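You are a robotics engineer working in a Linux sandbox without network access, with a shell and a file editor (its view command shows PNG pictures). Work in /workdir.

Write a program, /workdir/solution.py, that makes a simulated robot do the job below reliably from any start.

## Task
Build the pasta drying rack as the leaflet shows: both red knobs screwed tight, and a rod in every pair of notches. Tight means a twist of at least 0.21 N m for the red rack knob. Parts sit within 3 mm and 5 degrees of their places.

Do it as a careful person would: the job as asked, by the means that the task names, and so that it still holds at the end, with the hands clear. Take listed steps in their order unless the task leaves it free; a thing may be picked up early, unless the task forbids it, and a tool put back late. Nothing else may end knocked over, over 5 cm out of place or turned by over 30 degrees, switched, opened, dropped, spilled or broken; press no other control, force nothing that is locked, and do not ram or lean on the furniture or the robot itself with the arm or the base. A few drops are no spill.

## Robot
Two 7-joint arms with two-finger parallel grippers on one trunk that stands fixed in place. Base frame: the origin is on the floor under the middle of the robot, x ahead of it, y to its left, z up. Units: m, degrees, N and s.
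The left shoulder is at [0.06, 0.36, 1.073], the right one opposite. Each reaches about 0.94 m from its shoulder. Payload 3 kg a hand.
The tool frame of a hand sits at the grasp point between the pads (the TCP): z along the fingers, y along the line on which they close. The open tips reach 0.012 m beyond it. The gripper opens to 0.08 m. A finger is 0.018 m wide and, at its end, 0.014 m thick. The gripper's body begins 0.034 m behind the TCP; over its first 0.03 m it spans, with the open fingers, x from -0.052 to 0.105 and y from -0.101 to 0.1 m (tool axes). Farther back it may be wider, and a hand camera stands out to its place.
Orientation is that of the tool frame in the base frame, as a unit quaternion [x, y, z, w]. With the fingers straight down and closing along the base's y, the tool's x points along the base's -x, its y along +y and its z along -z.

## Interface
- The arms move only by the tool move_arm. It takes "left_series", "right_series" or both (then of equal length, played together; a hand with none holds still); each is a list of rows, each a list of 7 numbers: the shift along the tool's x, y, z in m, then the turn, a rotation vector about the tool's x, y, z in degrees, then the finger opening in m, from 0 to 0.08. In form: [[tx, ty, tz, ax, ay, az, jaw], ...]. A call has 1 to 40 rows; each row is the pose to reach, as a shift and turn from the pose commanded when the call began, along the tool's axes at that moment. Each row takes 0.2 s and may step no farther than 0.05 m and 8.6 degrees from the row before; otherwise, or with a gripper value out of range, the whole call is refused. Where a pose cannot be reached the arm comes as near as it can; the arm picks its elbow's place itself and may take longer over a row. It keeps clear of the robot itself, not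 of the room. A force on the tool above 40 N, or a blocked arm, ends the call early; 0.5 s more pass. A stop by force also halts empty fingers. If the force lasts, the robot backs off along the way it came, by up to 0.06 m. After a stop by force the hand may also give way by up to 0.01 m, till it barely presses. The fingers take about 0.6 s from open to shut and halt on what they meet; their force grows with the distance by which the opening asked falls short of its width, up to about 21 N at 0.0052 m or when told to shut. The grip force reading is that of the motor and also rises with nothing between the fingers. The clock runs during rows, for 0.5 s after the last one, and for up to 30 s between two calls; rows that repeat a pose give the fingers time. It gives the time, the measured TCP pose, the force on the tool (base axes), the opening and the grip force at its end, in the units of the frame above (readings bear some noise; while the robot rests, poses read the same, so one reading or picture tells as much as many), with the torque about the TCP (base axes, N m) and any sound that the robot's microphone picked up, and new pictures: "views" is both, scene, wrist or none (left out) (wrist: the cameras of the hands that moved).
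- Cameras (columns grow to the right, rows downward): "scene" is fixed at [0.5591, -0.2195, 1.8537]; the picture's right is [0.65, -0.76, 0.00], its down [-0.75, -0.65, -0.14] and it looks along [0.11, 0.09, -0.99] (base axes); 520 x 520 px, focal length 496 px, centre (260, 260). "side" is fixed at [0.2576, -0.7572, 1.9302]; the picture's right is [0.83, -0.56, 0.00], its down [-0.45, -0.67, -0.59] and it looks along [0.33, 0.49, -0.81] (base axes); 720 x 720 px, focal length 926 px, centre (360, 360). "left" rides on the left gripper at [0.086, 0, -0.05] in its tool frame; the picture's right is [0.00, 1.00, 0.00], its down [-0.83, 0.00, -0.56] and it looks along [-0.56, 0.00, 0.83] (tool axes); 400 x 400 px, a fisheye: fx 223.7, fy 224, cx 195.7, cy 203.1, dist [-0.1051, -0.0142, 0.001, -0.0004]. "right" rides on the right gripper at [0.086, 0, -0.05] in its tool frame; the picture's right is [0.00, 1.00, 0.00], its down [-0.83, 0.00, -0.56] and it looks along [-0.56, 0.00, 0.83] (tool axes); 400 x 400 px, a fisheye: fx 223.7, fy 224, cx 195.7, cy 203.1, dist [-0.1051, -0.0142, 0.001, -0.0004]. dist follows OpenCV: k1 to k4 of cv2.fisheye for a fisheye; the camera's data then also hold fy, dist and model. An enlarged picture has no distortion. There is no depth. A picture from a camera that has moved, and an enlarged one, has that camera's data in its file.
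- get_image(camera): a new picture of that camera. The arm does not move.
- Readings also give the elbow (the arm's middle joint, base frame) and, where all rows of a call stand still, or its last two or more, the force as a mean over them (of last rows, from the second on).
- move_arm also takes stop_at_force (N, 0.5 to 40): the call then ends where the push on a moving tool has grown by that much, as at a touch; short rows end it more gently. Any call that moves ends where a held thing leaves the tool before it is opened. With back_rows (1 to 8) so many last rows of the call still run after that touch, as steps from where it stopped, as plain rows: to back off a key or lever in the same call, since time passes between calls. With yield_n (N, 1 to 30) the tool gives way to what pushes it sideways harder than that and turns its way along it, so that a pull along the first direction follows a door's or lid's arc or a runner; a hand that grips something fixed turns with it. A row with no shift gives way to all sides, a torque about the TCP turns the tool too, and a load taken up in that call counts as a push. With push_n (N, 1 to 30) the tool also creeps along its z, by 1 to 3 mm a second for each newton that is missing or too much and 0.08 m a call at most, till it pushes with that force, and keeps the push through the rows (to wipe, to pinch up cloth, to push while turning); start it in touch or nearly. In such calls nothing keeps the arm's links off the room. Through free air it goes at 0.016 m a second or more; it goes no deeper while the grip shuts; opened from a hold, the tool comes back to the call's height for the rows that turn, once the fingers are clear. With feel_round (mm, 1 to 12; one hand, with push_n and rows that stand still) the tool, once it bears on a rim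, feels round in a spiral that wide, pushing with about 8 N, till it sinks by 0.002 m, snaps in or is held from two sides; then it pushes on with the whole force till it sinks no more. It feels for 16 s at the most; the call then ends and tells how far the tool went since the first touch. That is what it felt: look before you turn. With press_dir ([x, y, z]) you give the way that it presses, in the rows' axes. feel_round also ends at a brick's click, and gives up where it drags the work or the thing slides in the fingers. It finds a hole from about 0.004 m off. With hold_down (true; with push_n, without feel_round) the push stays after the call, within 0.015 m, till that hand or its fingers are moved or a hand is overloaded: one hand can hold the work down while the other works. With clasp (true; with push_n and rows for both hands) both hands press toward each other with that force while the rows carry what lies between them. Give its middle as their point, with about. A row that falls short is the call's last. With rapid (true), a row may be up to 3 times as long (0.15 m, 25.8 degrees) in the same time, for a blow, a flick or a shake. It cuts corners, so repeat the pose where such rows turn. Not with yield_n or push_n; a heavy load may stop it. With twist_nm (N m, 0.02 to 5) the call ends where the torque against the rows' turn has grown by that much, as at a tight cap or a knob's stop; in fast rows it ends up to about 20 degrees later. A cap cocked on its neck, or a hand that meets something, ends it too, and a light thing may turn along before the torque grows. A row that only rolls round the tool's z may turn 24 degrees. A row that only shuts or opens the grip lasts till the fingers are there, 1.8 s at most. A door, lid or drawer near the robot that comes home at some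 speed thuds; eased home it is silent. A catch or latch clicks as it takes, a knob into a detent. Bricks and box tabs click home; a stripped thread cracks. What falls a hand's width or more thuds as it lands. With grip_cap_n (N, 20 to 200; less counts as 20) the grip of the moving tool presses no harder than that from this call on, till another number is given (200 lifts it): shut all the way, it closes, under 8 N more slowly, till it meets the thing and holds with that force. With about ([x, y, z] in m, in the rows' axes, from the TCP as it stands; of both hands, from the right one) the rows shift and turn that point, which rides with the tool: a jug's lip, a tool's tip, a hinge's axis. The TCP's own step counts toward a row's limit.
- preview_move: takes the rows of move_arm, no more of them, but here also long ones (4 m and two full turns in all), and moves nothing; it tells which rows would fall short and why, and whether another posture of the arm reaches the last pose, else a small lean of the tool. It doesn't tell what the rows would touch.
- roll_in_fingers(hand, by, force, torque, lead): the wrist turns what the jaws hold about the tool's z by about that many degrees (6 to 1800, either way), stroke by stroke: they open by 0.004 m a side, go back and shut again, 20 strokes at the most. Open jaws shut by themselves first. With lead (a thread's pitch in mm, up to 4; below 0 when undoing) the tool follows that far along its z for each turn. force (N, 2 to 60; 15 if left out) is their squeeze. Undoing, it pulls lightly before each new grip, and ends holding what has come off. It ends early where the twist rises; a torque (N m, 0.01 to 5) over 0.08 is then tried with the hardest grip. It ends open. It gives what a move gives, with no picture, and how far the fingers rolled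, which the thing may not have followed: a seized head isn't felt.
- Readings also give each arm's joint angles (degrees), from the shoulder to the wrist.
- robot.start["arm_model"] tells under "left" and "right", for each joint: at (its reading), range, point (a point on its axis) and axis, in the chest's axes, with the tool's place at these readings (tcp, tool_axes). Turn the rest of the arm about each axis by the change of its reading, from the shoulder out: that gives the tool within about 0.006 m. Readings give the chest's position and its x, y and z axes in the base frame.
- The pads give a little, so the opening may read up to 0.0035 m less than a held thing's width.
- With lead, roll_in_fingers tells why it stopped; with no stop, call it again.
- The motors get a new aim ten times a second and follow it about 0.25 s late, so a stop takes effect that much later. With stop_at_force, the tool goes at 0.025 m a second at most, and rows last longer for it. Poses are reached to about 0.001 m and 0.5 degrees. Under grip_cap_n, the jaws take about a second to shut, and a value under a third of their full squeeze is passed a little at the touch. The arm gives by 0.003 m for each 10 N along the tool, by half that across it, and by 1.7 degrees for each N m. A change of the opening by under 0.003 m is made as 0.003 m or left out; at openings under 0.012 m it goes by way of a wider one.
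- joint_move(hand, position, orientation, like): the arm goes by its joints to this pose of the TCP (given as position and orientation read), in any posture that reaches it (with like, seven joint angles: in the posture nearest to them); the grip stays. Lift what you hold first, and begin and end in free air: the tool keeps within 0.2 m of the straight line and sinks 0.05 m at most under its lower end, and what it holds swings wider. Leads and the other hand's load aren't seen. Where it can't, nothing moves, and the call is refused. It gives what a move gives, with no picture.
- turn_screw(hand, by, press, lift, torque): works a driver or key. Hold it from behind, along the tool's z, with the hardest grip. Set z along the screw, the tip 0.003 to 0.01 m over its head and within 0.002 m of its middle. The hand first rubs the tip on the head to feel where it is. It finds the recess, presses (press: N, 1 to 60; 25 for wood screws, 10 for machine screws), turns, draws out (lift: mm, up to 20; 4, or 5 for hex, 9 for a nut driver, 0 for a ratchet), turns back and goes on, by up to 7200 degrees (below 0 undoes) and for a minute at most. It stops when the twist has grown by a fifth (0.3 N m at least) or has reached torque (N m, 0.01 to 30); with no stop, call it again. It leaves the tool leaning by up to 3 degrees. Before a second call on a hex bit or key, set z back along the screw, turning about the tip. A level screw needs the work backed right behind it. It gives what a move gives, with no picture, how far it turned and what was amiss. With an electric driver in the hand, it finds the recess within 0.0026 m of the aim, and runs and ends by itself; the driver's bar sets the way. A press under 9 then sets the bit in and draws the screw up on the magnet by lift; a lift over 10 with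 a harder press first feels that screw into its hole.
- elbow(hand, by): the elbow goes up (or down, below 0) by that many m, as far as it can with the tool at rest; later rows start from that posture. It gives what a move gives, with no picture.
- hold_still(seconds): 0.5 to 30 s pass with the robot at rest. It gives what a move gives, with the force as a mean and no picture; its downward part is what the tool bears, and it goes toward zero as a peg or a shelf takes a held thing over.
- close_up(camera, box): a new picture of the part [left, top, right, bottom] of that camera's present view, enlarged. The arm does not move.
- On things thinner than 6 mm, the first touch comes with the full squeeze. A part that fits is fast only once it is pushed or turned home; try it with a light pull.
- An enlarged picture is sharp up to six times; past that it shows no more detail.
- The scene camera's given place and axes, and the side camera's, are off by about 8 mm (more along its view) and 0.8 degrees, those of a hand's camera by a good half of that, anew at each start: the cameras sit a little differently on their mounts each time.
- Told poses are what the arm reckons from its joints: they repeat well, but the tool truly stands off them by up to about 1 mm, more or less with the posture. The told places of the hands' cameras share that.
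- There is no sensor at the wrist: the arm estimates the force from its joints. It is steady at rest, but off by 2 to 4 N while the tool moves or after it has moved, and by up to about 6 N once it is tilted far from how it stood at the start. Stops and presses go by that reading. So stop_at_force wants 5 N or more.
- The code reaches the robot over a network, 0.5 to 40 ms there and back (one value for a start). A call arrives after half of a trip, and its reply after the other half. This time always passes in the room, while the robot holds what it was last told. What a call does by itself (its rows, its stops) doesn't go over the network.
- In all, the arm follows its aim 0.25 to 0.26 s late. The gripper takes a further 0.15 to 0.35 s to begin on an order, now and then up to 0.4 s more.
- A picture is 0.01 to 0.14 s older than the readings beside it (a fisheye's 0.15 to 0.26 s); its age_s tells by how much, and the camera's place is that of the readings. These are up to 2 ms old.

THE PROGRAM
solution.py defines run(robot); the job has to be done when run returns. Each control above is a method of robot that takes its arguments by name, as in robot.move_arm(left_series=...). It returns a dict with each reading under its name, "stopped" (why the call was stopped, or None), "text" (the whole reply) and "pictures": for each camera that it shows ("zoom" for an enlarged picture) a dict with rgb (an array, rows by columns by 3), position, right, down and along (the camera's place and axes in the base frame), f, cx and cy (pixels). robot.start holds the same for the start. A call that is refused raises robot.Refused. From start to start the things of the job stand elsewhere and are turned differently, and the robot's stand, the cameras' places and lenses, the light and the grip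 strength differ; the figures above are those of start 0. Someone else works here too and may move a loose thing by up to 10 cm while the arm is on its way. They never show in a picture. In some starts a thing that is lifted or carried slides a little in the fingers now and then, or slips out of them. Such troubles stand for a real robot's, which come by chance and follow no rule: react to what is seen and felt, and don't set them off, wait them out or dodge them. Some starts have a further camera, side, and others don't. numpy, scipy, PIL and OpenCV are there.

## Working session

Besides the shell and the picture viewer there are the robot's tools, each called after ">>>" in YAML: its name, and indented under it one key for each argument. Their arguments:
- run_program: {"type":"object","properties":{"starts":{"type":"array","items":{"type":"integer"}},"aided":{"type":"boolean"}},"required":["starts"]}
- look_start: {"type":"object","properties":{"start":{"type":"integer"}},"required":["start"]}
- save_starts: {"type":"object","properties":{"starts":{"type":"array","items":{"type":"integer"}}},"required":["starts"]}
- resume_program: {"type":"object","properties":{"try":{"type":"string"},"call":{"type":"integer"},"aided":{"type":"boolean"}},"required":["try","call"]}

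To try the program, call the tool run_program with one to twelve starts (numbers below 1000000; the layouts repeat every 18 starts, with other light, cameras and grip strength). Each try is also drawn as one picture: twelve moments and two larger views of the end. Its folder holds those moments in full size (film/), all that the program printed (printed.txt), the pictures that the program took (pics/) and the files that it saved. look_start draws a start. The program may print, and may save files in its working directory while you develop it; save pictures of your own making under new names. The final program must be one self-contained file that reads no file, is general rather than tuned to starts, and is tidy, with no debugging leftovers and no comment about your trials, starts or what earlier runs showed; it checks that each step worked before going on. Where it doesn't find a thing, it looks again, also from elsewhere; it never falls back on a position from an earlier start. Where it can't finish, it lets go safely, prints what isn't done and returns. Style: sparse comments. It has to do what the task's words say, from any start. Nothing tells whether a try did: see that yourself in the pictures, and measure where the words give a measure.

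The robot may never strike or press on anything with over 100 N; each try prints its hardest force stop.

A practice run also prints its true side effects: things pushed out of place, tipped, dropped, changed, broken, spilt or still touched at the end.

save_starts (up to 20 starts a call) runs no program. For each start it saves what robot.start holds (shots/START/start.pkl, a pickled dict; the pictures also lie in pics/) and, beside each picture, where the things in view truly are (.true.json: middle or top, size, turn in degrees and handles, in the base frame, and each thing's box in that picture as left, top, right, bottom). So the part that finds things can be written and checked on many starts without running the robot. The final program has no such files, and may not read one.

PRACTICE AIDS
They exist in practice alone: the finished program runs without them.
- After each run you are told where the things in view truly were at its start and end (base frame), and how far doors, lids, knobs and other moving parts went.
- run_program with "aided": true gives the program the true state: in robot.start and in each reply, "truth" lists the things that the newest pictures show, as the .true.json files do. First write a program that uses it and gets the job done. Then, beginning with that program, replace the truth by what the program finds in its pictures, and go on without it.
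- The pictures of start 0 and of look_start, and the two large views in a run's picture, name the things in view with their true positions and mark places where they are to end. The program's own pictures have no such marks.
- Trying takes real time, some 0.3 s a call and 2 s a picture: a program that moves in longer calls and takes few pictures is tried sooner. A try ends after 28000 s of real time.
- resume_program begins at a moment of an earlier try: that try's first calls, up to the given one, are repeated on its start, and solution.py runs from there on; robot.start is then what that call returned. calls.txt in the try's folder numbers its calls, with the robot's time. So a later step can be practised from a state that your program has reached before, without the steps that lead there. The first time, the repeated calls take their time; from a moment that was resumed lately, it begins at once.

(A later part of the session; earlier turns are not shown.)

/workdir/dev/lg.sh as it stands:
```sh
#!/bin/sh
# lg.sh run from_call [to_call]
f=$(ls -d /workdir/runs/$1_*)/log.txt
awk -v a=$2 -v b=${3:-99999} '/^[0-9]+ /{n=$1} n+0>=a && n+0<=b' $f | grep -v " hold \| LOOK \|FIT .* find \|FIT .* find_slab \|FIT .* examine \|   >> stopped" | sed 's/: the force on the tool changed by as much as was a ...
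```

```bash
cd /workdir; W=215 sh dev/lg.sh 030 222 | grep -v "THING\|sweep"
```

```text
222 t383 move L 1 grip<regrip_knob<screw<set_knob  [0.7965 0.1133 0.9545] yaw-198.6 sl0 F [-0.1, -2.1, -0.5] T [0.15, 0.1, -0.01] gap 0.0384 0.1
223 t386 move L 13 regrip_knob<screw<set_knob  [0.7972 0.1131 0.9554] yaw77.2 sl1 F [-1.7, 0.0, -0.7] T [-0.11, -0.07, -0.16] gap 0.0384 0.0
224 t387 move L 2 settle<regrip_knob<screw<set_knob  [0.7956 0.1133 0.9539] yaw75.9 sl0 F [-1.8, -1.2, -1.0] T [0.09, -0.03, -0.11] gap 0.0384 0.1
225 t388 move L 2 settle<regrip_knob<screw<set_knob  [0.7968 0.1138 0.9548] yaw76.4 sl0 F [-2.5, -1.5, -1.1] T [0.08, -0.03, -0.19] gap 0.0384 0.1
226 t389 move L 2 settle<regrip_knob<screw<set_knob  [0.7958 0.1134 0.9549] yaw76.4 sl0 F [-2.2, -0.4, -1.4] T [-0.06, -0.18, -0.19] gap 0.0384 0.1
227 t390 move L 1 grip<regrip_knob<screw<set_knob  [0.7958 0.1135 0.9548] yaw76.4 sl0 F [-2.2, -0.5, -1.4] T [-0.06, -0.17, -0.17] gap 0.0288 26.0
228 t405 move L 40 turn_knob<screw<set_knob {'twist_nm': 0.25} [0.7961 0.1121 0.9542] yaw-198.6 sl0 F [-1.0, 0.8, 1.2] T [-0.04, -0.03, -0.1] gap 0.0288 26.5
229 t406 move L 1 grip<regrip_knob<screw<set_knob  [0.7964 0.1121 0.9531] yaw-198.6 sl0 F [-1.8, 0.6, -1.8] T [-0.15, -0.04, -0.1] gap 0.0376 0.0
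230 t409 move L 13 regrip_knob<screw<set_knob  [0.7964 0.1131 0.9534] yaw76.8 sl0 F [0.2, -0.3, -0.7] T [0.0, 0.14, -0.1] gap 0.0376 0.2
231 t410 move L 2 settle<regrip_knob<screw<set_knob  [0.7965 0.1131 0.9535] yaw76.5 sl0 F [0.5, -0.2, -0.3] T [-0.03, 0.17, -0.1] gap 0.0376 0.0
232 t411 move L 2 settle<regrip_knob<screw<set_knob  [0.7963 0.113  0.9525] yaw76.0 sl0 F [0.1, -0.5, -0.8] T [0.0, 0.15, -0.1] gap 0.0376 0.0
233 t412 move L 2 settle<regrip_knob<screw<set_knob  [0.796  0.1145 0.9528] yaw76.6 sl0 F [-0.2, -1.2, 0.8] T [0.1, 0.05, -0.11] gap 0.0376 0.1
234 t413 move L 1 grip<regrip_knob<screw<set_knob  [0.7962 0.1141 0.9537] yaw76.6 sl0 F [0.5, -0.8, 1.2] T [0.16, 0.06, -0.11] gap 0.0288 26.3
235 t422 move L 40 turn_knob<screw<set_knob {'twist_nm': 0.25} [0.7954 0.1126 0.9528] yaw-198.6 sl0 F [0.1, 1.3, 0.7] T [-0.14, 0.02, 0.0] gap 0.0288 26.0
236 t423 move L 1 grip<regrip_knob<screw<set_knob  [0.7954 0.1126 0.9516] yaw-198.6 sl0 F [0.0, 0.3, -1.1] T [-0.11, 0.16, -0.04] gap 0.038 0.0
237 t426 move L 13 regrip_knob<screw<set_knob  [0.7958 0.1128 0.9529] yaw76.9 sl0 F [0.1, -0.4, 0.7] T [0.02, 0.08, -0.07] gap 0.038 0.1
238 t427 move L 2 settle<regrip_knob<screw<set_knob  [0.7957 0.1135 0.951 ] yaw76.6 sl0 F [-0.2, -0.4, -0.2] T [0.07, 0.11, -0.15] gap 0.038 0.2
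239 t428 move L 2 settle<regrip_knob<screw<set_knob  [0.7965 0.1134 0.9512] yaw76.0 sl0 F [0.8, -0.2, 0.9] T [0.02, 0.29, -0.06] gap 0.038 0.1
240 t429 move L 2 settle<regrip_knob<screw<set_knob  [0.7965 0.1135 0.9523] yaw76.6 sl0 F [0.1, 0.2, -0.7] T [-0.03, 0.16, -0.12] gap 0.038 0.0
241 t430 move L 1 grip<regrip_knob<screw<set_knob  [0.7964 0.1136 0.9524] yaw76.6 sl0 F [0.0, 0.4, -0.6] T [-0.04, 0.16, -0.11] gap 0.0288 26.1
242 t440 move L 40 turn_knob<screw<set_knob {'twist_nm': 0.25} [0.7963 0.1133 0.9517] yaw-198.5 sl0 F [-1.5, 1.0, 1.1] T [-0.13, 0.06, -0.12] gap 0.0288 25.8
243 t441 move L 1 grip<regrip_knob<screw<set_knob  [0.7964 0.1134 0.9506] yaw-198.5 sl0 F [-2.1, 0.6, 0.0] T [-0.12, -0.07, -0.12] gap 0.038 0.1
244 t444 move L 13 regrip_knob<screw<set_knob  [0.7966 0.1137 0.9505] yaw76.7 sl0 F [-0.9, 0.1, -0.9] T [-0.08, 0.03, -0.09] gap 0.038 0.0
245 t445 move L 2 settle<regrip_knob<screw<set_knob  [0.7966 0.1132 0.9506] yaw76.5 sl0 F [-1.8, 0.0, -1.0] T [-0.02, -0.01, -0.1] gap 0.038 0.0
246 t446 move L 2 settle<regrip_knob<screw<set_knob  [0.7966 0.1133 0.9507] yaw76.5 sl0 F [-1.8, 0.0, -1.0] T [-0.03, 0.0, -0.1] gap 0.038 0.0
247 t447 move L 2 settle<regrip_knob<screw<set_knob  [0.7952 0.1139 0.9509] yaw76.5 sl0 F [-1.0, 0.8, -0.2] T [-0.07, 0.04, -0.12] gap 0.038 0.1
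248 t448 move L 1 grip<regrip_knob<screw<set_knob  [0.7952 0.1139 0.9509] yaw76.5 sl0 F [-0.7, 0.8, -0.1] T [-0.09, 0.1, -0.1] gap 0.0288 26.3
249 t457 move L 40 turn_knob<screw<set_knob {'twist_nm': 0.25} [0.796  0.1129 0.95  ] yaw-198.6 sl0 F [-1.1, 0.9, 0.2] T [0.17, -0.08, -0.07] gap 0.0288 26.3
250 t458 move L 1 grip<regrip_knob<screw<set_knob  [0.796  0.1124 0.95  ] yaw-198.6 sl0 F [-1.1, 0.5, 0.5] T [-0.11, -0.07, -0.04] gap 0.0384 0.2
251 t461 move L 13 regrip_knob<screw<set_knob  [0.7958 0.1117 0.9498] yaw76.6 sl0 F [-0.4, -0.5, -0.8] T [-0.08, 0.02, -0.09] gap 0.0384 0.1
252 t462 move L 2 settle<regrip_knob<screw<set_knob  [0.7964 0.1141 0.9497] yaw76.2 sl0 F [-0.1, -2.4, -1.0] T [0.22, 0.03, -0.22] gap 0.0384 0.1
253 t463 move L 2 settle<regrip_knob<screw<set_knob  [0.7967 0.113  0.9506] yaw76.2 sl0 F [0.1, -1.6, -0.8] T [0.03, 0.09, -0.18] gap 0.0384 0.1
254 t464 move L 2 settle<regrip_knob<screw<set_knob  [0.7963 0.1134 0.95  ] yaw76.8 sl0 F [-1.0, -1.2, -0.9] T [0.07, -0.02, -0.1] gap 0.0384 0.0
255 t465 move L 1 grip<regrip_knob<screw<set_knob  [0.7962 0.1135 0.9504] yaw76.8 sl0 F [-1.0, -1.0, 0.9] T [0.0, 0.08, -0.06] gap 0.028 25.6
256 t474 move L 40 turn_knob<screw<set_knob {'twist_nm': 0.25} [0.7963 0.1137 0.95  ] yaw-198.2 sl0 F [-0.9, 2.6, 1.5] T [0.21, 0.06, 0.07] gap 0.028 25.8
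257 t475 move L 1 grip<regrip_knob<screw<set_knob  [0.7959 0.1129 0.9501] yaw-198.4 sl1 F [-0.9, 0.4, 0.3] T [0.0, 0.05, -0.07] gap 0.038 0.0
258 t478 move L 13 regrip_knob<screw<set_knob  [0.7966 0.1154 0.9511] yaw77.2 sl0 F [-1.2, 3.4, 4.9] T [0.03, 0.07, -0.17] gap 0.038 0.3
259 t479 move L 2 settle<regrip_knob<screw<set_knob  [0.7958 0.114  0.951 ] yaw76.4 sl0 F [-1.7, 4.6, 6.8] T [-0.01, 0.06, -0.13] gap 0.038 0.9
260 t480 move L 2 settle<regrip_knob<screw<set_knob  [0.7971 0.1132 0.9512] yaw76.4 sl0 F [-2.8, 5.1, 8.2] T [-0.05, 0.01, -0.11] gap 0.0384 1.0
261 t481 move L 2 settle<regrip_knob<screw<set_knob  [0.7962 0.113  0.9512] yaw76.2 sl0 F [-2.7, 4.7, 10.2] T [-0.03, 0.08, -0.09] gap 0.0384 0.9
262 t482 move L 1 grip<regrip_knob<screw<set_knob  [0.7958 0.1137 0.9517] yaw76.9 sl0 F [-2.4, 5.6, 11.5] T [0.0, 0.29, 0.06] gap 0.0264 26.1
263 t486 move L 40 turn_knob<screw<set_knob {'twist_nm': 0.25} [0.7981 0.1128 0.9437] yaw4.9 sl0 F [4.2, 2.2, -2.0] T [-0.14, 0.01, -0.06] gap 0.0 19.4
   STOPPED: stopped in row 11 (left hand): the held thing left the tool; the commanded pose is now the measured one
265 t494 move L 30 turn_knob<screw<set_knob {'twist_nm': 0.25} [0.795  0.1138 0.9442] yaw-203.7 sl1 F [6.7, -0.7, 1.3] T [-0.11, 0.05, -0.07] gap 0.0 19.5
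266 t495 move L 1 grip<regrip_knob<screw<set_knob  [0.7956 0.113  0.9439] yaw-203.1 sl0 F [4.9, -0.6, -0.7] T [-0.02, 0.02, 0.1] gap 0.0376 0.3
267 t498 move L 13 regrip_knob<screw<set_knob  [0.7938 0.1139 0.9434] yaw75.9 sl0 F [0.4, 1.1, 0.5] T [0.03, 0.12, -0.23] gap 0.038 0.1
268 t499 move L 2 settle<regrip_knob<screw<set_knob  [0.796  0.1132 0.944 ] yaw76.1 sl0 F [-0.9, -0.1, 0.2] T [-0.03, 0.02, -0.12] gap 0.038 0.0
269 t500 move L 2 settle<regrip_knob<screw<set_knob  [0.7961 0.1134 0.944 ] yaw76.5 sl0 F [-1.5, -0.3, -0.5] T [0.01, -0.17, -0.02] gap 0.038 0.1
270 t502 move L 1 grip<regrip_knob<screw<set_knob  [0.7961 0.1134 0.944 ] yaw76.5 sl0 F [-1.8, -0.6, -0.5] T [-0.01, -0.18, -0.01] gap 0.0 20.7
== SETBACK in screw the fingers missed the knob
== SETBACK in mount the fingers missed the knob
== SETBACK in advance the fingers missed the knob
PRINT setback: the fingers missed the knob
== let_go call 270 real 898 []
271 t503 move L 1 grip<let_go  [0.7961 0.1134 0.944 ] yaw76.5 sl0 F [-1.8, -0.6, -0.7] T [0.0, -0.18, 0.0] gap 0.0152 0.0
272 t504 move L 4 let_go  [0.7967 0.114  0.9841] yaw76.6 sl0 F [0.8, 0.5, -0.2] T [-0.14, 0.34, -0.15] gap 0.0152 0.1
== review call 272 real 901 []
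== inspect_rack call 295 real 947 []
296 t551 move L 14 tr<rack_view<inspect_rack  [0.6348 0.0505 1.1119] yaw-150.0 sl34 F [-1.3, 0.4, 0.5] T [-0.14, -0.03, -0.1] gap 0.0796 0.0
   FIT base [48] rack_view 0.90 mid [0.6692 0.074  0.755 ] yaw7.4 tilt0.0 moved [ 0.2  0.8 -0.  -0.   0.  -0. ] err [-3.8  0.   0. ] true yaw 7.0 tilt 0
299 t554 move L 5 tr<view_of<inspect_rack  [0.7627 0.1254 1.1009] yaw-150.0 sl1 F [-1.0, 0.3, -0.2] T [-0.12, -0.08, -0.17] gap 0.0796 0.1
   >> left hand out of reach, approached as far as the arm can: row 5 (row 5: joint 1 at its end (1 is at the shoulder); short by 0.005 m and 1.0 degrees)
== SETBACK in inspect_rack left hand: out of reach
== SETBACK in review left hand: out of reach
PRINT setback: left hand: out of reach
```

```bash
cd /workdir; ls; wc -l src/*; cat dev/mk.sh; cat dev/tail.py
```

```text
__pycache__
dev
pics
runs
shots
solution.py
src
start0
tmp
  295 src/a_geo.py
  172 src/b_see.py
  180 src/c_find.py
  185 src/d_arm.py
  334 src/e_plan.py
  245 src/f_look.py
  474 src/g_job.py
 1885 total
#!/bin/sh
# mk.sh [python settings] [experiment file] ; mk.sh final
cd /workdir; cat src/[a-z]_*.py > solution.py
if [ "$1" != final ]; then cat dev/tail.py >> solution.py; echo "$1" >> solution.py; [ -n "$2" ] && cat dev/$2.py >> solution.py; fi
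python3 -m py_compile solution.py


# ================================================================ DEV TAIL
import pickle, os, time, sys, traceback, io, inspect
np.set_printoptions(suppress=True, linewidth=200, precision=4)
MM = np.array([1e3, 1e3, 1e3, 1, 1, 1])
SHAPES = {s.name: s for s in (BASE, BOARD, TRAY, RAIL, UPRIGHT, KNOB, ROD, FINGER, PALM)}
class D:
    n = 0; views = []; log = None; job = None; truth = None; t0 = time.time()
def note(*a):
    print(*a, file=D.log, flush=True)
def caller():
    out = []
    f = sys._getframe(2)
    while f:
        n = f.f_code.co_name
        if not n.startswith(('<', 'dev_')) and n not in ('play', 'move', 'attempt_fit', 'advance', 'build', 'run', 'mount'): out.append(n)
        if n in ('run',): break
        f = f.f_back
    return '<'.join(out[:4])
_call = Bench.call
def dev_call(self, name, **a):
    reply = _call(self, name, **a); D.n += 1; D.reply = reply
    if name != 'close_up' and name != 'get_image':
        h = a.get('hand') or ('right' if 'right_series' in a else 'left' if 'left_series' in a else D.hand); D.hand = h
        arm = self.left if h == 'left' else self.right
        c = arm.coordinates(arm.tool)
        note(D.n, 't%.0f' % reply['clock'], name[:4], h[0].upper(), len(a.get(h + '_series', '')), caller(), {k: v for k, v in a.items() if 'series' not in k and k != 'seconds'} or '',
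             c[:3], 'yaw%.1f sl%.0f' % (c[6], slant(arm.tool)), 'F', reply[h + '_contact_force'], 'T', reply[h + '_torque'], 'gap', reply[h + '_finger_gap'], reply[h + '_grasp_force'])
        for l in reply['text'].split('\n'):
            if l and not l.startswith(('left_', 'right_', 'chest', 'clock', 'left joints', 'right joints', 'stops so', 'truth')): note('   >>', l[:300])
        if reply['stopped']: note('   STOPPED:', reply['stopped'][:200])
    return reply
D.hand = 'left'
Bench.call = dev_call
_look = Arm.look
def dev_look(self, *a, **k):
    v = _look(self, *a, **k); v.number = len(D.views)
    v.entry = dict(tag='%d/%d %s' % (v.number, D.n, caller()), pic=dict(rgb=v.rgb, f=v.f, cx=v.centre[0] + .5, cy=v.centre[1] + .5), tool=v.tool, mount=self.mount, side=self.side,
                   screens=[s.pose for s in v.screens[:2]], parts=[], truth=D.reply.get('truth'), view=v)
    D.views.append(v.entry); note(D.n, 'LOOK', v.number, caller(), 'f%d' % v.f)
    return v
Arm.look = dev_look
def true_parts(things):
    P = []
    for t in things or []:
        c = np.array(t['centre']); n = t['name']
        if 'rack base' in n: P.append((BASE, c, t))
        if 'upright' in n: P.append((UPRIGHT, c + [0, 0, .00075], t))
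        if 'notched rail' in n: P.append((RAIL, c, t))
        if 'knob' in n: P.append((KNOB, c, t))
        if 'drying rod' in n: P.append((ROD, c, t))
        if 'parts board' in n: P.append((BOARD, c, t))
    return P
def versus(part, views):
    T = [(np.linalg.norm(c - part.middle), c, t) for s, c, t in true_parts(views[-1].entry['truth']) if s is part.shape]
    if not T: return ''
    d, c, t = min(T, key=lambda x: x[0])
    return 'err %s true yaw %s tilt %s' % (((part.middle - c) * 1e3).round(1), t['yaw'], t['tilt'])
_fit = fit
def dev_fit(part, views, spread, frame=None, screens=()):
    seen, backed = _fit(part, views, spread, frame, screens)
    who = caller()
    if not who.startswith('solve_mount'):
        F = shift(*part.middle) if frame is None else frame
        note('   FIT', part.shape.name, [v.number for v in views][-3:], who.split('<')[0], '%.2f' % backed, 'mid', seen.middle, 'yaw%.1f tilt%.1f' % (heading(seen.pose[:3, 2 if part.shape is ROD else 0]), seen.tilt),
             'moved', (untwist(inverse(F) @ seen.pose @ inverse(part.pose) @ F) * MM).round(1), versus(seen, views))
        for v in views: v.entry.setdefault('fits', []).append((part.shape.name, part.pose, seen.pose, backed))
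    return seen, backed
fit = dev_fit
class Pick(pickle.Pickler):
    def persistent_id(self, o):
        if isinstance(o, Shape): return ('shape', o.name)
        if isinstance(o, Place): return ('place', PLACES.index(o))
        if o is D.robot: return ('robot', 0)
        if isinstance(o, Part): return None
        if isinstance(o, Job): return ('job', 0)
class Unpick(pickle.Unpickler):
    def persistent_load(self, p): return SHAPES[p[1]] if p[0] == 'shape' else PLACES[p[1]] if p[0] == 'place' else D.robot if p[0] == 'robot' else D.job
def plain(o):
    if isinstance(o, Part): return ('Part', o.shape.name, o.pose)
    if isinstance(o, Shape): return ('Shape', o.name)
    if isinstance(o, Place): return ('Place', PLACES.index(o))
    if isinstance(o, Arm): return ('Arm', o.side)
    if isinstance(o, (list, set, tuple)): return (type(o).__name__, [plain(x) for x in o])
    if isinstance(o, dict): return ('dict', [(plain(k), plain(v)) for k, v in o.items()])
    if isinstance(o, np.ndarray) and o.size > 1000: return ('raw', np.float16(o))
    return ('raw', o)
def unplain(p):
    k = p[0]
    if k == 'Part': return Part(SHAPES[p[1]], p[2])
    if k == 'Shape': return SHAPES[p[1]]
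    if k == 'Place': return PLACES[p[1]]
    if k == 'Arm': return getattr(D.job, p[1])
    if k == 'dict': return {unplain(a): unplain(b) for a, b in p[1]}
    if k == 'raw': return np.float32(p[1]) if isinstance(p[1], np.ndarray) and p[1].dtype == np.float16 else p[1]
    return dict(list=list, set=set, tuple=tuple)[k](unplain(x) for x in p[1])
def snapshot(job):
    st = {k: plain(v) for k, v in job.__dict__.items() if k not in ('robot', 'readings', 'arms', 'left', 'right')}
    arms = {a.side: {k: plain(v) for k, v in a.__dict__.items() if k not in ('bench', 'lens')} | {'lens': ('raw', {k: v for k, v in a.lens.items() if k != 'rgb'})} for a in job.arms}
    os.makedirs('states', exist_ok=True); pickle.dump((D.n, st, arms), open('states/%d.pkl' % D.n, 'wb'))
def restore(robot, path):
    job = D.job = Job.__new__(Job); job.robot, job.readings = robot, robot.start
    job.arms = job.left, job.right = Arm.__new__(Arm), Arm.__new__(Arm)
    D.n, st, arms = pickle.load(open(path, 'rb'))
    for a, side in zip(job.arms, ('left', 'right')):
        a.bench = job; a.__dict__.update({k: unplain(v) for k, v in arms[side].items()})
    job.__dict__.update({k: unplain(v) for k, v in st.items()})
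    job.call('hold_still', seconds=0.5)
    return job
def dev_wrap(name):
    inner = getattr(Job, name)
    def dev_step(self, *a, **k):
        if name in ('advance', 'review'): snapshot(self)
        note('==', name, 'call', D.n, 'real %d' % (time.time() - D.t0), [x.shape.name + str(x.middle) if isinstance(x, Part) else 'place%d' % PLACES.index(x) for x in a if isinstance(x, (Part, Place))])
        try: r = inner(self, *a, **k)
        except Setback as e: note('== SETBACK in', name, e); raise
        if name == 'review':
            note('   table %.4f' % self.table)
            for t in self.things(): note('   THING', t.shape.name, t.middle, 'yaw%.1f tilt%.1f' % (heading(t.pose[:3, 2 if t.shape is ROD else 0]), t.tilt))
        return r
    setattr(Job, name, dev_step)
for _name in 'advance review mount set_aside tip push_base square tighten let_go inspect_rack screw'.split():
    if hasattr(Job, _name): dev_wrap(_name)
class Halt(BaseException): pass
_print = print
def print(*a, **k):
    if 'file' not in k:
        _print('[%d]' % D.n, *a); _print('PRINT', *a, file=D.log, flush=True)
        if str(a[0]).startswith('setback'):
            D.setbacks = getattr(D, 'setbacks', 0) + 1
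            if D.setbacks > MAX_SETBACKS: raise Halt
    else: _print(*a, **k)
MAX_SETBACKS, RESUME, main = 99, None, None
_run = run
def run(robot):
    global Job
    D.log, D.robot = open('log.txt', 'w'), robot
    try:
        job = D.job = restore(robot, RESUME) if RESUME else Job(robot)
        if main: main(job)
        else:
            if RESUME:
                review = job.review
                def once(): job.review = review
                if job.calibrated and not os.environ.get('X') and SKIP_REVIEW: job.review = once
            cls = Job; Job = lambda robot: job
            try: _run(robot)
            finally: Job = cls
    except Halt: _print('halted')
    except Exception: traceback.print_exc(limit=-4, file=sys.stdout)
    finally:
        for e in D.views:
            v = e.pop('view'); e['mount'] = inverse(v.tool) @ v.camera
        pickle.dump(D.views, open('log.pkl', 'wb'))
        _print('calls', D.n, 'views', len(D.views), 'real %d' % (time.time() - D.t0))
SKIP_REVIEW = True
```

```bash
cd /workdir; cat src/a_geo.py src/d_arm.py
```

```text
"""Builds the pasta drying rack: base, two uprights, two rails, two knobs, eight rods.

Poses are 4x4 matrices in the base frame; lengths are in metres, angles in degrees.
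"""
import itertools

import cv2
import numpy as np
from scipy.optimize import least_squares
from scipy.spatial import ConvexHull
from scipy.spatial.transform import Rotation

RANDOM = np.random.default_rng(1)
UP = np.array([0.0, 0.0, 1.0])


class Setback(Exception):
    """A step did not work out; it may be tried again."""


# ---------------------------------------------------------------- geometry

def shift(x=0.0, y=0.0, z=0.0):
    pose = np.eye(4)
    pose[:3, 3] = x, y, z
    return pose


def turn(x=0.0, y=0.0, z=0.0):
    pose = np.eye(4)
    pose[:3, :3] = Rotation.from_rotvec([x, y, z], degrees=True).as_matrix()
    return pose


def twist(six):
    return shift(*six[:3]) @ turn(*six[3:])


def untwist(pose):
    return np.r_[pose[:3, 3], Rotation.from_matrix(pose[:3, :3]).as_rotvec(degrees=True)]


def inverse(pose):
    return np.linalg.inv(pose)


def apply(pose, points):
    return np.asarray(points) @ pose[:3, :3].T + pose[:3, 3]


def unit(vectors):
    return vectors / (np.linalg.norm(vectors, axis=-1, keepdims=True) + 1e-12)


def heading(vector):
    return np.degrees(np.arctan2(vector[1], vector[0]))


def angle_between(one, other):
    return np.degrees(np.arccos(np.clip(unit(one) @ unit(other), -1, 1)))


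def wrap(angle, period=360):
    return (angle + period / 2) % period - period / 2


def flat(x, y, z, yaw=0.0):
    return shift(x, y, z) @ turn(z=yaw)


def apart(one, other):
    return np.linalg.norm(one[:3, 3] - other[:3, 3])


def block(low, high, radius=0.0):
    """Corner points of a box whose edges are rounded by radius."""
    low, high = np.array(low) + radius, np.array(high) - radius
    corners = np.array(list(itertools.product(*zip(low, high))))
    if not radius:
        return corners
    ways = unit(np.array([w for w in itertools.product((0, 1, 2), repeat=3) if max(w) == 2], float))
    outward = np.sign(corners - (low + high) / 2)
    return (corners[:, None] + radius * outward[:, None] * ways).reshape(-1, 3)


def ring(radius, z, count=24):
    angles = np.linspace(0, 2 * np.pi, count, endpoint=False)
    return np.c_[radius * np.cos(angles), radius * np.sin(angles), np.full(count, z)]


def lathe(*profile):
    return np.vstack([ring(radius, z) for radius, z in profile])


def rectangle(x0, x1, y0, y1, z):
    return np.array([[x0, y0, z], [x1, y0, z], [x1, y1, z], [x0, y1, z]])


def strokes(points, closed=True):
    points = np.asarray(points, float)
    pairs = np.stack([points, np.roll(points, -1, axis=0)], axis=1)
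    return pairs if closed else pairs[:-1]


def skin(low, high, gap):
    """Points that cover the surface of a box."""
    low, high = np.minimum(low, high), np.maximum(low, high)
    axes = [np.linspace(a, b, int(np.ceil((b - a) / gap)) + 1) for a, b in zip(low, high)]
    grid = np.stack(np.meshgrid(*axes), axis=-1).reshape(-1, 3)
    return grid[(np.isclose(grid, low) | np.isclose(grid, high)).any(axis=1)]


class Solid:
    """A convex piece, given by points on its surface."""

    def __init__(self, points):
        self.points = np.asarray(points, float)
        self.planes = np.unique(ConvexHull(self.points).equations.round(6), axis=0)
        self.low, self.high = self.points.min(axis=0), self.points.max(axis=0)

    def hides(self, eye, points):
        normals, offsets = self.planes[:, :3], self.planes[:, 3] + 0.00015
        start, rate = normals @ eye + offsets, (points - eye) @ normals.T
        rate[np.abs(rate) < 1e-12] = 1e-12
        cut = -start / rate
        return np.where(rate < 0, cut, 0).max(axis=1) < np.where(rate > 0, cut, 1).min(axis=1).clip(max=1)

    def outline(self, eye):
        rays = unit(self.points - eye)
        along = unit(rays.min(axis=0) + rays.max(axis=0))
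        plane = (rays / (rays @ along).clip(0.02)[:, None]) @ np.linalg.svd(along[None])[2][1:].T
        return strokes(self.points[cv2.convexHull(np.float32(plane * 1e3), returnPoints=False)[:, 0]])


class Shape:
    """Rounded pieces show their outlines; sharp pieces show lines, and marks are their clearest lines."""

    def __init__(self, name, colour, rounded=(), sharp=(), lines=(), marks=(), turned=False):
        self.name, self.colour, self.turned = name, colour, turned
        self.rounded = [Solid(points) for points in rounded]
        self.solids = self.rounded + [Solid(points) for points in sharp]
        self.lines = np.vstack([np.zeros((0, 2, 3)), *lines])
        self.marks = np.vstack([np.zeros((0, 2, 3)), *marks])
        self.low = np.min([s.low for s in self.solids], axis=0)
        self.high = np.max([s.high for s in self.solids], axis=0)
        self.middle, self.radius = (self.low + self.high) / 2, np.linalg.norm(self.high - self.low) / 2
        self.corners = block(self.low, self.high)
        self.points = np.vstack([s.points for s in self.solids])
        self.boxes = np.array([(s.low, s.high) for s in self.solids])
        self.cover = np.vstack([skin(s.low, s.high, 0.012) for s in self.solids])

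    def hides(self, eye, points):
        rays, middle = unit(points - eye), self.middle - eye
        near = np.linalg.norm(np.cross(rays, middle), axis=1) < self.radius
        if near.any():
            near[near] = np.any([s.hides(eye, points[near]) for s in self.solids], axis=0)
        return near

    def distance(self, columns):
        if self.turned:
            columns = np.array([np.hypot(columns[0], columns[1]), 0 * columns[1], columns[2]])
        out = np.maximum(self.boxes[:, 0, :, None] - columns, columns - self.boxes[:, 1, :, None])
        return (np.sqrt((np.maximum(out, 0) ** 2).sum(axis=1)) + np.minimum(out.max(axis=1), 0)).min(axis=0)

    def edges(self, eye, gap):
        """Points on the edges, gap radians apart as seen from eye; their directions; which are marks."""
        pairs = np.vstack([self.marks, self.lines] + [s.outline(eye) for s in self.rounded])
        is_mark = np.arange(len(pairs)) < len(self.marks)
        runs, ranges = pairs[:, 1] - pairs[:, 0], np.linalg.norm(pairs - eye, axis=2)
        spans = np.linalg.norm(np.diff(unit(pairs - eye), axis=1)[:, 0], axis=1) * np.where(is_mark, 2.5, 1)
        ends = np.cumsum(spans)
        steps = np.arange(gap / 2, ends[-1], gap)
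        index = np.searchsorted(ends, steps)
        share = 1 - (ends[index] - steps) / spans[index]
        share = share * ranges[index, 0] / (share * ranges[index, 0] + (1 - share) * ranges[index, 1])
        end = (0.001 / np.linalg.norm(runs[index], axis=1)).clip(max=0.3)
        points = pairs[index, 0] + (end + (1 - 2 * end) * share)[:, None] * runs[index]
        return points, unit(runs[index]), is_mark[index]


# ---------------------------------------------------------------- the parts

HOLE_X = 0.09
FOOT_Z, RAIL_SEAT_Z, TENON_Z, KNOB_SEAT_Z, STUD_Z = -0.019, 0.15, 0.1665, 0.168, 0.18
RAIL_Z, ROD_Z = 0.018, 0.0145
NOTCH_X = sorted(side * (0.03 + 0.026 * i) for side in (-1, 1) for i in range(4))
BOARD_HOLES, BOARD_PEGS = [(0.015, -0.06), (0.085, -0.06)], [(-0.05, -0.06), (-0.105, -0.06)]


def slab(name, colour, half_x, half_y, thickness, corner, holes=(), pegs=()):
    """A board with rounded corners; its origin is the middle of its top."""
    arcs = ring(corner, 0, 16)
    rim = np.array([arcs[(4 * k + i) % 16] + (sx * (half_x - corner), sy * (half_y - corner), 0)
                    for k, (sx, sy) in enumerate([(1, 1), (-1, 1), (-1, -1), (1, -1)]) for i in range(5)])
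    foot = rim - (0, 0, thickness)
    pegs = [lathe((0.0025, 0), (0.0025, 0.008)) + (x, y, 0) for x, y in pegs]
    return Shape(name, colour, sharp=[np.vstack([rim, foot]), *pegs], lines=[strokes(rim), strokes(foot)], marks=holes)


def make_rail():
    half_x, half_y, floor = 0.1218, 0.0128, 0.0095
    ends = [-half_x] + [x + side * 0.007 for x in NOTCH_X for side in (-1, 1)] + [half_x]
    teeth = list(zip(ends[::2], ends[1::2]))
    curve = [(-0.007, RAIL_Z), (-0.0054, 0.0131), (-0.003, 0.0102), (0, floor)]
    curve += [(-x, z) for x, z in curve[-2::-1]]
    lines = [strokes(rectangle(a, b, -half_y, half_y, RAIL_Z)) for a, b in teeth]
    lines += [strokes([(x + u, y, z) for u, z in curve], False) for x in NOTCH_X for y in (-half_y, half_y)]
    lines += [strokes(rectangle(-half_x, half_x, -half_y, half_y, 0))]
    lines += [[[(x, y, 0), (x, y, RAIL_Z)]] for x in (-half_x, half_x) for y in (-half_y, half_y)]
    pieces = [block((a, -half_y, 0), (b, half_y, RAIL_Z)) for a, b in teeth]
    pieces += [block((-half_x, -half_y, 0), (half_x, half_y, floor))]
    return Shape("rail", "brown", sharp=pieces, lines=lines,
                 marks=[strokes(rectangle(-0.0075, 0.0075, -0.0075, 0.0075, z)) for z in (0, RAIL_Z)])


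BASE = slab("base", "wood", 0.12, 0.07, 0.03, 0.012,
            holes=[strokes(rectangle(x - 0.0076, x + 0.0076, -0.0076, 0.0076, 0)) for x in (-HOLE_X, HOLE_X)])
BOARD = slab("parts board", "dark", 0.135, 0.1, 0.016, 0.01, pegs=BOARD_PEGS)
TRAY = slab("rod board", "stained", 0.125, 0.125, 0.004, 0.003)
RAIL = make_rail()
UPRIGHT = Shape("upright", "shaded wood", rounded=[
    block((-0.0109, -0.0109, 0.001), (0.0109, 0.0109, RAIL_SEAT_Z - 0.001), 0.001),
    block((-0.007, -0.007, FOOT_Z), (0.007, 0.007, 0.004), 0.0007),
    block((-0.0069, -0.0069, RAIL_SEAT_Z - 0.004), (0.0069, 0.0069, TENON_Z), 0.001),
    lathe((0.003, TENON_Z - 0.002), (0.003, STUD_Z - 0.0015), (0.002, STUD_Z - 0.0005))])
KNOB = Shape("knob", "red", turned=True,
             rounded=[lathe((0.011, 0.004), (0.0145, 0.008), (0.0145, 0.018), (0.014, 0.02), (0.0125, 0.0215),
                            (0.0105, 0.022)), lathe((0.011, 0), (0.011, 0.004))],
             lines=[strokes(ring(0.011, 0)), strokes(ring(0.0145, 0.008))], marks=[strokes(ring(0.0034, 0, 12))])
ROD = Shape("rod", "wood", turned=True, rounded=[lathe((0.005, -0.108), (0.005, 0.108))] + [
    lathe(*[(r, side * z) for r, z in [(0.0062, 0.1055), (0.0075, 0.107), (0.0075, 0.1125), (0.0065, 0.1155),
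                                       (0.004, 0.1165)]]) for side in (-1, 1)])
FINGER = Shape("finger", None, sharp=[np.vstack([block((-0.01, 0, -0.008), (0.01, 0.016, 0.013)),
                                                 block((-0.012, 0, -0.04), (0.012, 0.028, -0.02))])])
PALM = Shape("palm", None, sharp=[block((-0.02, -0.1, -0.06), (0.02, 0.1, -0.0335))])


class Part:
    def __init__(self, shape, pose):
        self.shape = shape
        self.put(pose)

    def put(self, pose):
        self.pose, self.middle, self.corners = pose, apply(pose, self.shape.middle), apply(pose, self.shape.corners)
        self.low, self.high = self.corners.min(axis=0), self.corners.max(axis=0)

    @property
    def lowest(self):
        return apply(self.pose, self.shape.points)[:, 2].min()

    @property
    def tilt(self):
        return angle_between(self.pose[:3, 2], UP)

    def hides(self, eye, points):
        back = inverse(self.pose)
        return self.shape.hides(apply(back, eye), apply(back, points))

    def distance(self, points, within=0.1):
        """Distances of points from the part; beyond within they are only rough."""
        columns = self.pose[:3, :3].T @ points.T - (self.pose[:3, 3] @ self.pose[:3, :3])[:, None]
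        distances = np.maximum(self.shape.low[:, None] - columns, columns - self.shape.high[:, None]).max(axis=0)
        near = distances < within
        if near.any():
            distances[near] = self.shape.distance(columns.compress(near, axis=1))
        return distances


def resting(shape, attitude, x, y, floor):
    """The part in this attitude with its middle over (x, y), lying on a floor."""
    middle = apply(attitude, shape.middle)
    return Part(shape, shift(x - middle[0], y - middle[1], floor - Part(shape, attitude).lowest) @ attitude)


def level(part):
    """A frame in the middle of a rail or rod, with x along it and y horizontal."""
    axis = part.pose[:3, 0 if part.shape is RAIL else 2]
    return flat(*part.middle, heading(axis)) @ turn(y=angle_between(axis, UP) - 90)


class Place:
    """Where a part belongs, in the frame of the rack's base."""

    def __init__(self, shape, offset):
        self.shape, self.offset = shape, offset

    def on(self, base):
        return Part(self.shape, base.pose @ self.offset)


PLACES = [Place(shape, flat(x, 0, z, yaw)) for shape, z, yaw in
          [(UPRIGHT, 0, 0), (RAIL, RAIL_SEAT_Z, 90), (KNOB, KNOB_SEAT_Z, 0)] for x in (-HOLE_X, HOLE_X)]
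PLACES += [Place(ROD, shift(0, y, RAIL_SEAT_Z + ROD_Z) @ turn(y=90)) for y in NOTCH_X]


# ---------------------------------------------------------------- the arms

DOWN = np.diag([-1.0, 1.0, -1.0, 1.0])
FINGER_POINTS = np.array([(x * wide, y * thick, z) for x in (-1, -0.5, 0, 0.5, 1) for y in (0, 0.33, 0.67, 1)
                          for z, wide, thick in [(0.012, 0.009, 0.014), (0.006, 0.009, 0.015), (0, 0.009, 0.016),
                                                 (-0.008, 0.009, 0.019), (-0.02, 0.011, 0.026)]])
HAND = np.vstack([
    skin((-0.02, -0.099, -0.034), (0.02, 0.099, -0.034), 0.008),
    skin((-0.02, -0.099, -0.06), (0.02, 0.099, -0.046), 0.015),
    skin((-0.028, -0.101, -0.11), (0.028, 0.101, -0.07), 0.02),
    skin((-0.032, -0.095, -0.15), (0.032, 0.095, -0.13), 0.022),
    skin((-0.053, -0.02, -0.088), (-0.026, 0.02, -0.046), 0.014),
    skin((0.03, -0.006, -0.095), (0.09, 0.006, -0.068), 0.014),
    apply(shift(0.086, 0, -0.05) @ turn(y=-34), skin((-0.013, -0.013, -0.026), (0.013, 0.013, 0), 0.009))])
NECK = np.array([(0, 0, z) for z in np.arange(-0.12, -0.27, -0.024)])
BODY_RADII = np.r_[np.zeros(2 * len(FINGER_POINTS) + len(HAND)), [0.049] * len(NECK), 0.06, 0.055, 0.045, 0.045, [0.055] * 3]
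UPPER_ARM, FOREARM, HUB, WRIST = 0.3266, 0.3928, 0.207, 0.088


def hand_pose(point, yaw, lean=0.0, roll=0.0):
    """Fingers down at yaw; lean tips them away from the camera's side, roll about the camera's direction."""
    return flat(*point, yaw) @ turn(x=roll) @ turn(y=-lean) @ DOWN


def slant(tool):
    return angle_between(tool[:3, 2], -UP)


class Arm:
    def __init__(self, bench, side):
        self.bench, self.side, self.sign = bench, side, 1 if side == "left" else -1
        start = bench.robot.start
        chest = np.array(start["chest position"])
        self.shoulder = chest + np.array(start["arm_model"][side]["point"][0]) @ np.array(start["chest axes"])
        self.home = hand_pose(self.shoulder + (0.43, 0.09 * self.sign, 0.01), 0)
        self.lens = start["pictures"][side]
        camera = shift(*self.lens["position"])
        camera[:3, :3] = Rotation.from_matrix(np.c_[self.lens["right"], self.lens["down"], self.lens["along"]]).as_matrix()
        self.mount = inverse(self.tool) @ camera
        self.opening = min(self.gap, 0.08)
        self.load = self.grasp = None

    def reading(self, name):
        return self.bench.readings[f"{self.side}_{name}"]

    @property
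    def tool(self):
        pose = shift(*self.reading("position"))
        pose[:3, :3] = Rotation.from_quat(self.reading("orientation")).as_matrix()
        return pose

    @property
    def gap(self):
        return self.reading("finger_gap")

    @property
    def carried(self):
        return Part(self.load, self.tool @ self.grasp)

    def bearing(self, point):
        return heading(point - self.shoulder)

    def mid_yaw(self, point):
        """The hand's yaw at which the last joint is in the middle of its range."""
        return self.bearing(point) - 45 * self.sign

    def wrist(self, tool):
        axis = tool[:3, 2]
        hub = tool[:3, 3] - HUB * axis
        back = self.shoulder - hub
        return hub + WRIST * unit(back - (back @ axis) * axis)

    def forearm(self, tool):
        """The direction from the wrist up the forearm."""
        back = self.shoulder - self.wrist(tool)
        span, way = np.linalg.norm(back), unit(back)
        bend = np.arccos(np.clip((FOREARM ** 2 + span ** 2 - UPPER_ARM ** 2) / (2 * FOREARM * span), -1, 1)) + 0.21
        return np.cos(bend) * way + np.sin(bend) * unit(UP - way[2] * way)

    def slack(self, tool):
        """How much farther the arm could stretch at this pose."""
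        return UPPER_ARM + FOREARM - np.linalg.norm(self.wrist(tool) - self.shoulder)

    def coordinates(self, tool):
        """Position, swing and spin of the tool; the spin is unwound about the middle of the last joint's range."""
        axis = np.array([tool[1, 2], -tool[0, 2], 0])
        swing = unit(axis) * np.degrees(np.arctan2(np.linalg.norm(axis), -tool[2, 2]))
        middle = self.mid_yaw(tool[:3, 3])
        return np.r_[tool[:3, 3], swing, middle + wrap(heading((turn(*-swing) @ tool @ DOWN)[:3, 0]) - middle)]

    def winding(self, tool):
        return self.coordinates(tool)[6] - self.mid_yaw(tool[:3, 3])

    def reaches(self, tool, slack=0.008):
        return self.slack(tool) > slack and abs(self.winding(tool)) < 152

    def drawn_in(self, tool, more=0.0):
        """The pose moved toward the shoulder until it is within reach, and then some more."""
        inward = unit((self.shoulder - tool[:3, 3]) * (1, 1, 0))
        for _ in range(4):
            tool = shift(*inward * np.clip(0.015 - self.slack(tool), 0, 0.1)) @ tool
        return shift(*inward * more) @ tool

    def path(self, poses, step=0.03, angle=8.0):
        rows = []
        for one, other in itertools.pairwise(map(self.coordinates, poses)):
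            change = other - one
            count = max(np.linalg.norm(change[:3]) / step, (np.linalg.norm(change[3:6]) + abs(change[6])) / angle)
            for c in np.linspace(one, other, max(1, int(np.ceil(count))) + 1)[1:]:
                rows.append(shift(*c[:3]) @ turn(*c[3:6]) @ turn(z=c[6]) @ DOWN)
        return rows

    def body(self, tool, opening):
        """Points that stand for the fingers, the hand and the forearm; BODY_RADII holds their radii."""
        finger, wrist, along = FINGER_POINTS + (0, opening / 2, 0), self.wrist(tool), self.forearm(tool)
        inner = self.sign * unit(np.cross(self.shoulder - wrist, tool[:3, 2]))
        balls = [wrist + sideways * inner + back * along for sideways, back in
                 [(0, 0), (0.075, 0), (0.08, 0.06), (0.08, 0.12), (0, 0.1), (0, 0.18), (0, 0.26)]]
        return np.vstack([apply(tool, np.vstack([finger, finger * (1, -1, 1), HAND, NECK])), balls])

    def play(self, rows, **options):
        """Plays rows of move_arm; where the options ask for a stop, it tells whether one came."""
        series = [[*map(float, row), float(self.opening)] for row in rows]
        reply = self.bench.call("move_arm", **{f"{self.side}_series": series}, **options)
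        if reply["stopped"] and options:
            return True
        if reply["stopped"] or "out of reach" in reply["text"]:
            raise Setback(f"{self.side} hand: {reply['stopped'] or 'out of reach'}")
        return False

    def move(self, *poses, step=0.03, angle=8.0, **options):
        rows = self.path([self.tool, *poses], step, angle)
        for first in range(0, len(rows), 40):
            back = inverse(self.tool)
            if self.play([untwist(back @ row) for row in rows[first:first + 40]], **options):
                return True
        return False

    def settle(self, pose, step=0.01):
        """Goes to a pose and corrects what is left."""
        for _ in range(3):
            self.move(pose, pose, step=step)
            if apart(self.tool, pose) < 0.0003:
                break

    def bring(self, pose):
        """Takes the load to a pose."""
        self.settle(pose @ inverse(self.grasp))

    def lower(self, depth, force):
        return self.move(shift(z=-depth) @ self.tool, step=0.003, stop_at_force=force)

    def grip(self, opening):
        self.opening = opening
        self.play([np.zeros(6)])
        return self.gap

    def rest(self):
        self.bench.call("hold_still", seconds=0.5)

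    def fisheye(self, points):
        seen = apply(inverse(self.tool @ self.mount), points)
        angle = np.arctan2(np.hypot(seen[:, 0], seen[:, 1]), seen[:, 2]).clip(max=1.0)
        radius = angle * np.polyval([*self.lens["dist"][::-1], 1], angle ** 2) * self.lens["f"]
        return unit(seen[:, :2]) * radius[:, None] + (self.lens["cx"], self.lens["cy"])

    def look(self, points=None, margin=6):
        """An enlarged picture of these points, or a wide one."""
        centre = np.array([self.lens["cx"], self.lens["cy"]])
        half = widest = 0.56 * self.lens["f"]
        if points is not None:
            spots = self.fisheye(np.atleast_2d(points))
            half = np.clip(np.ptp(spots, axis=0).max() / 2 + margin, 30, widest)
            aside = (spots.min(axis=0) + spots.max(axis=0)) / 2 - centre
            centre = centre + unit(aside) * min(np.linalg.norm(aside), 0.83 * self.lens["f"] - half)
        reply = self.bench.call("close_up", camera=self.side, box=[*map(float, centre - half), *map(float, centre + half)])
        fingers = [Part(FINGER, self.tool @ turn(z=side) @ shift(y=self.gap / 2)) for side in (0, 180)]
        return View(reply["pictures"]["zoom"], self.tool, self.mount, [*fingers, Part(PALM, self.tool)])

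    def vantage(self, point, distance, yaw, lean=0.0):
        """The tool pose whose camera looks straight at point."""
        tool = hand_pose((0, 0, 0), yaw, lean)
        return shift(*(point - apply(tool @ self.mount, (0, 0, distance)))) @ tool
```

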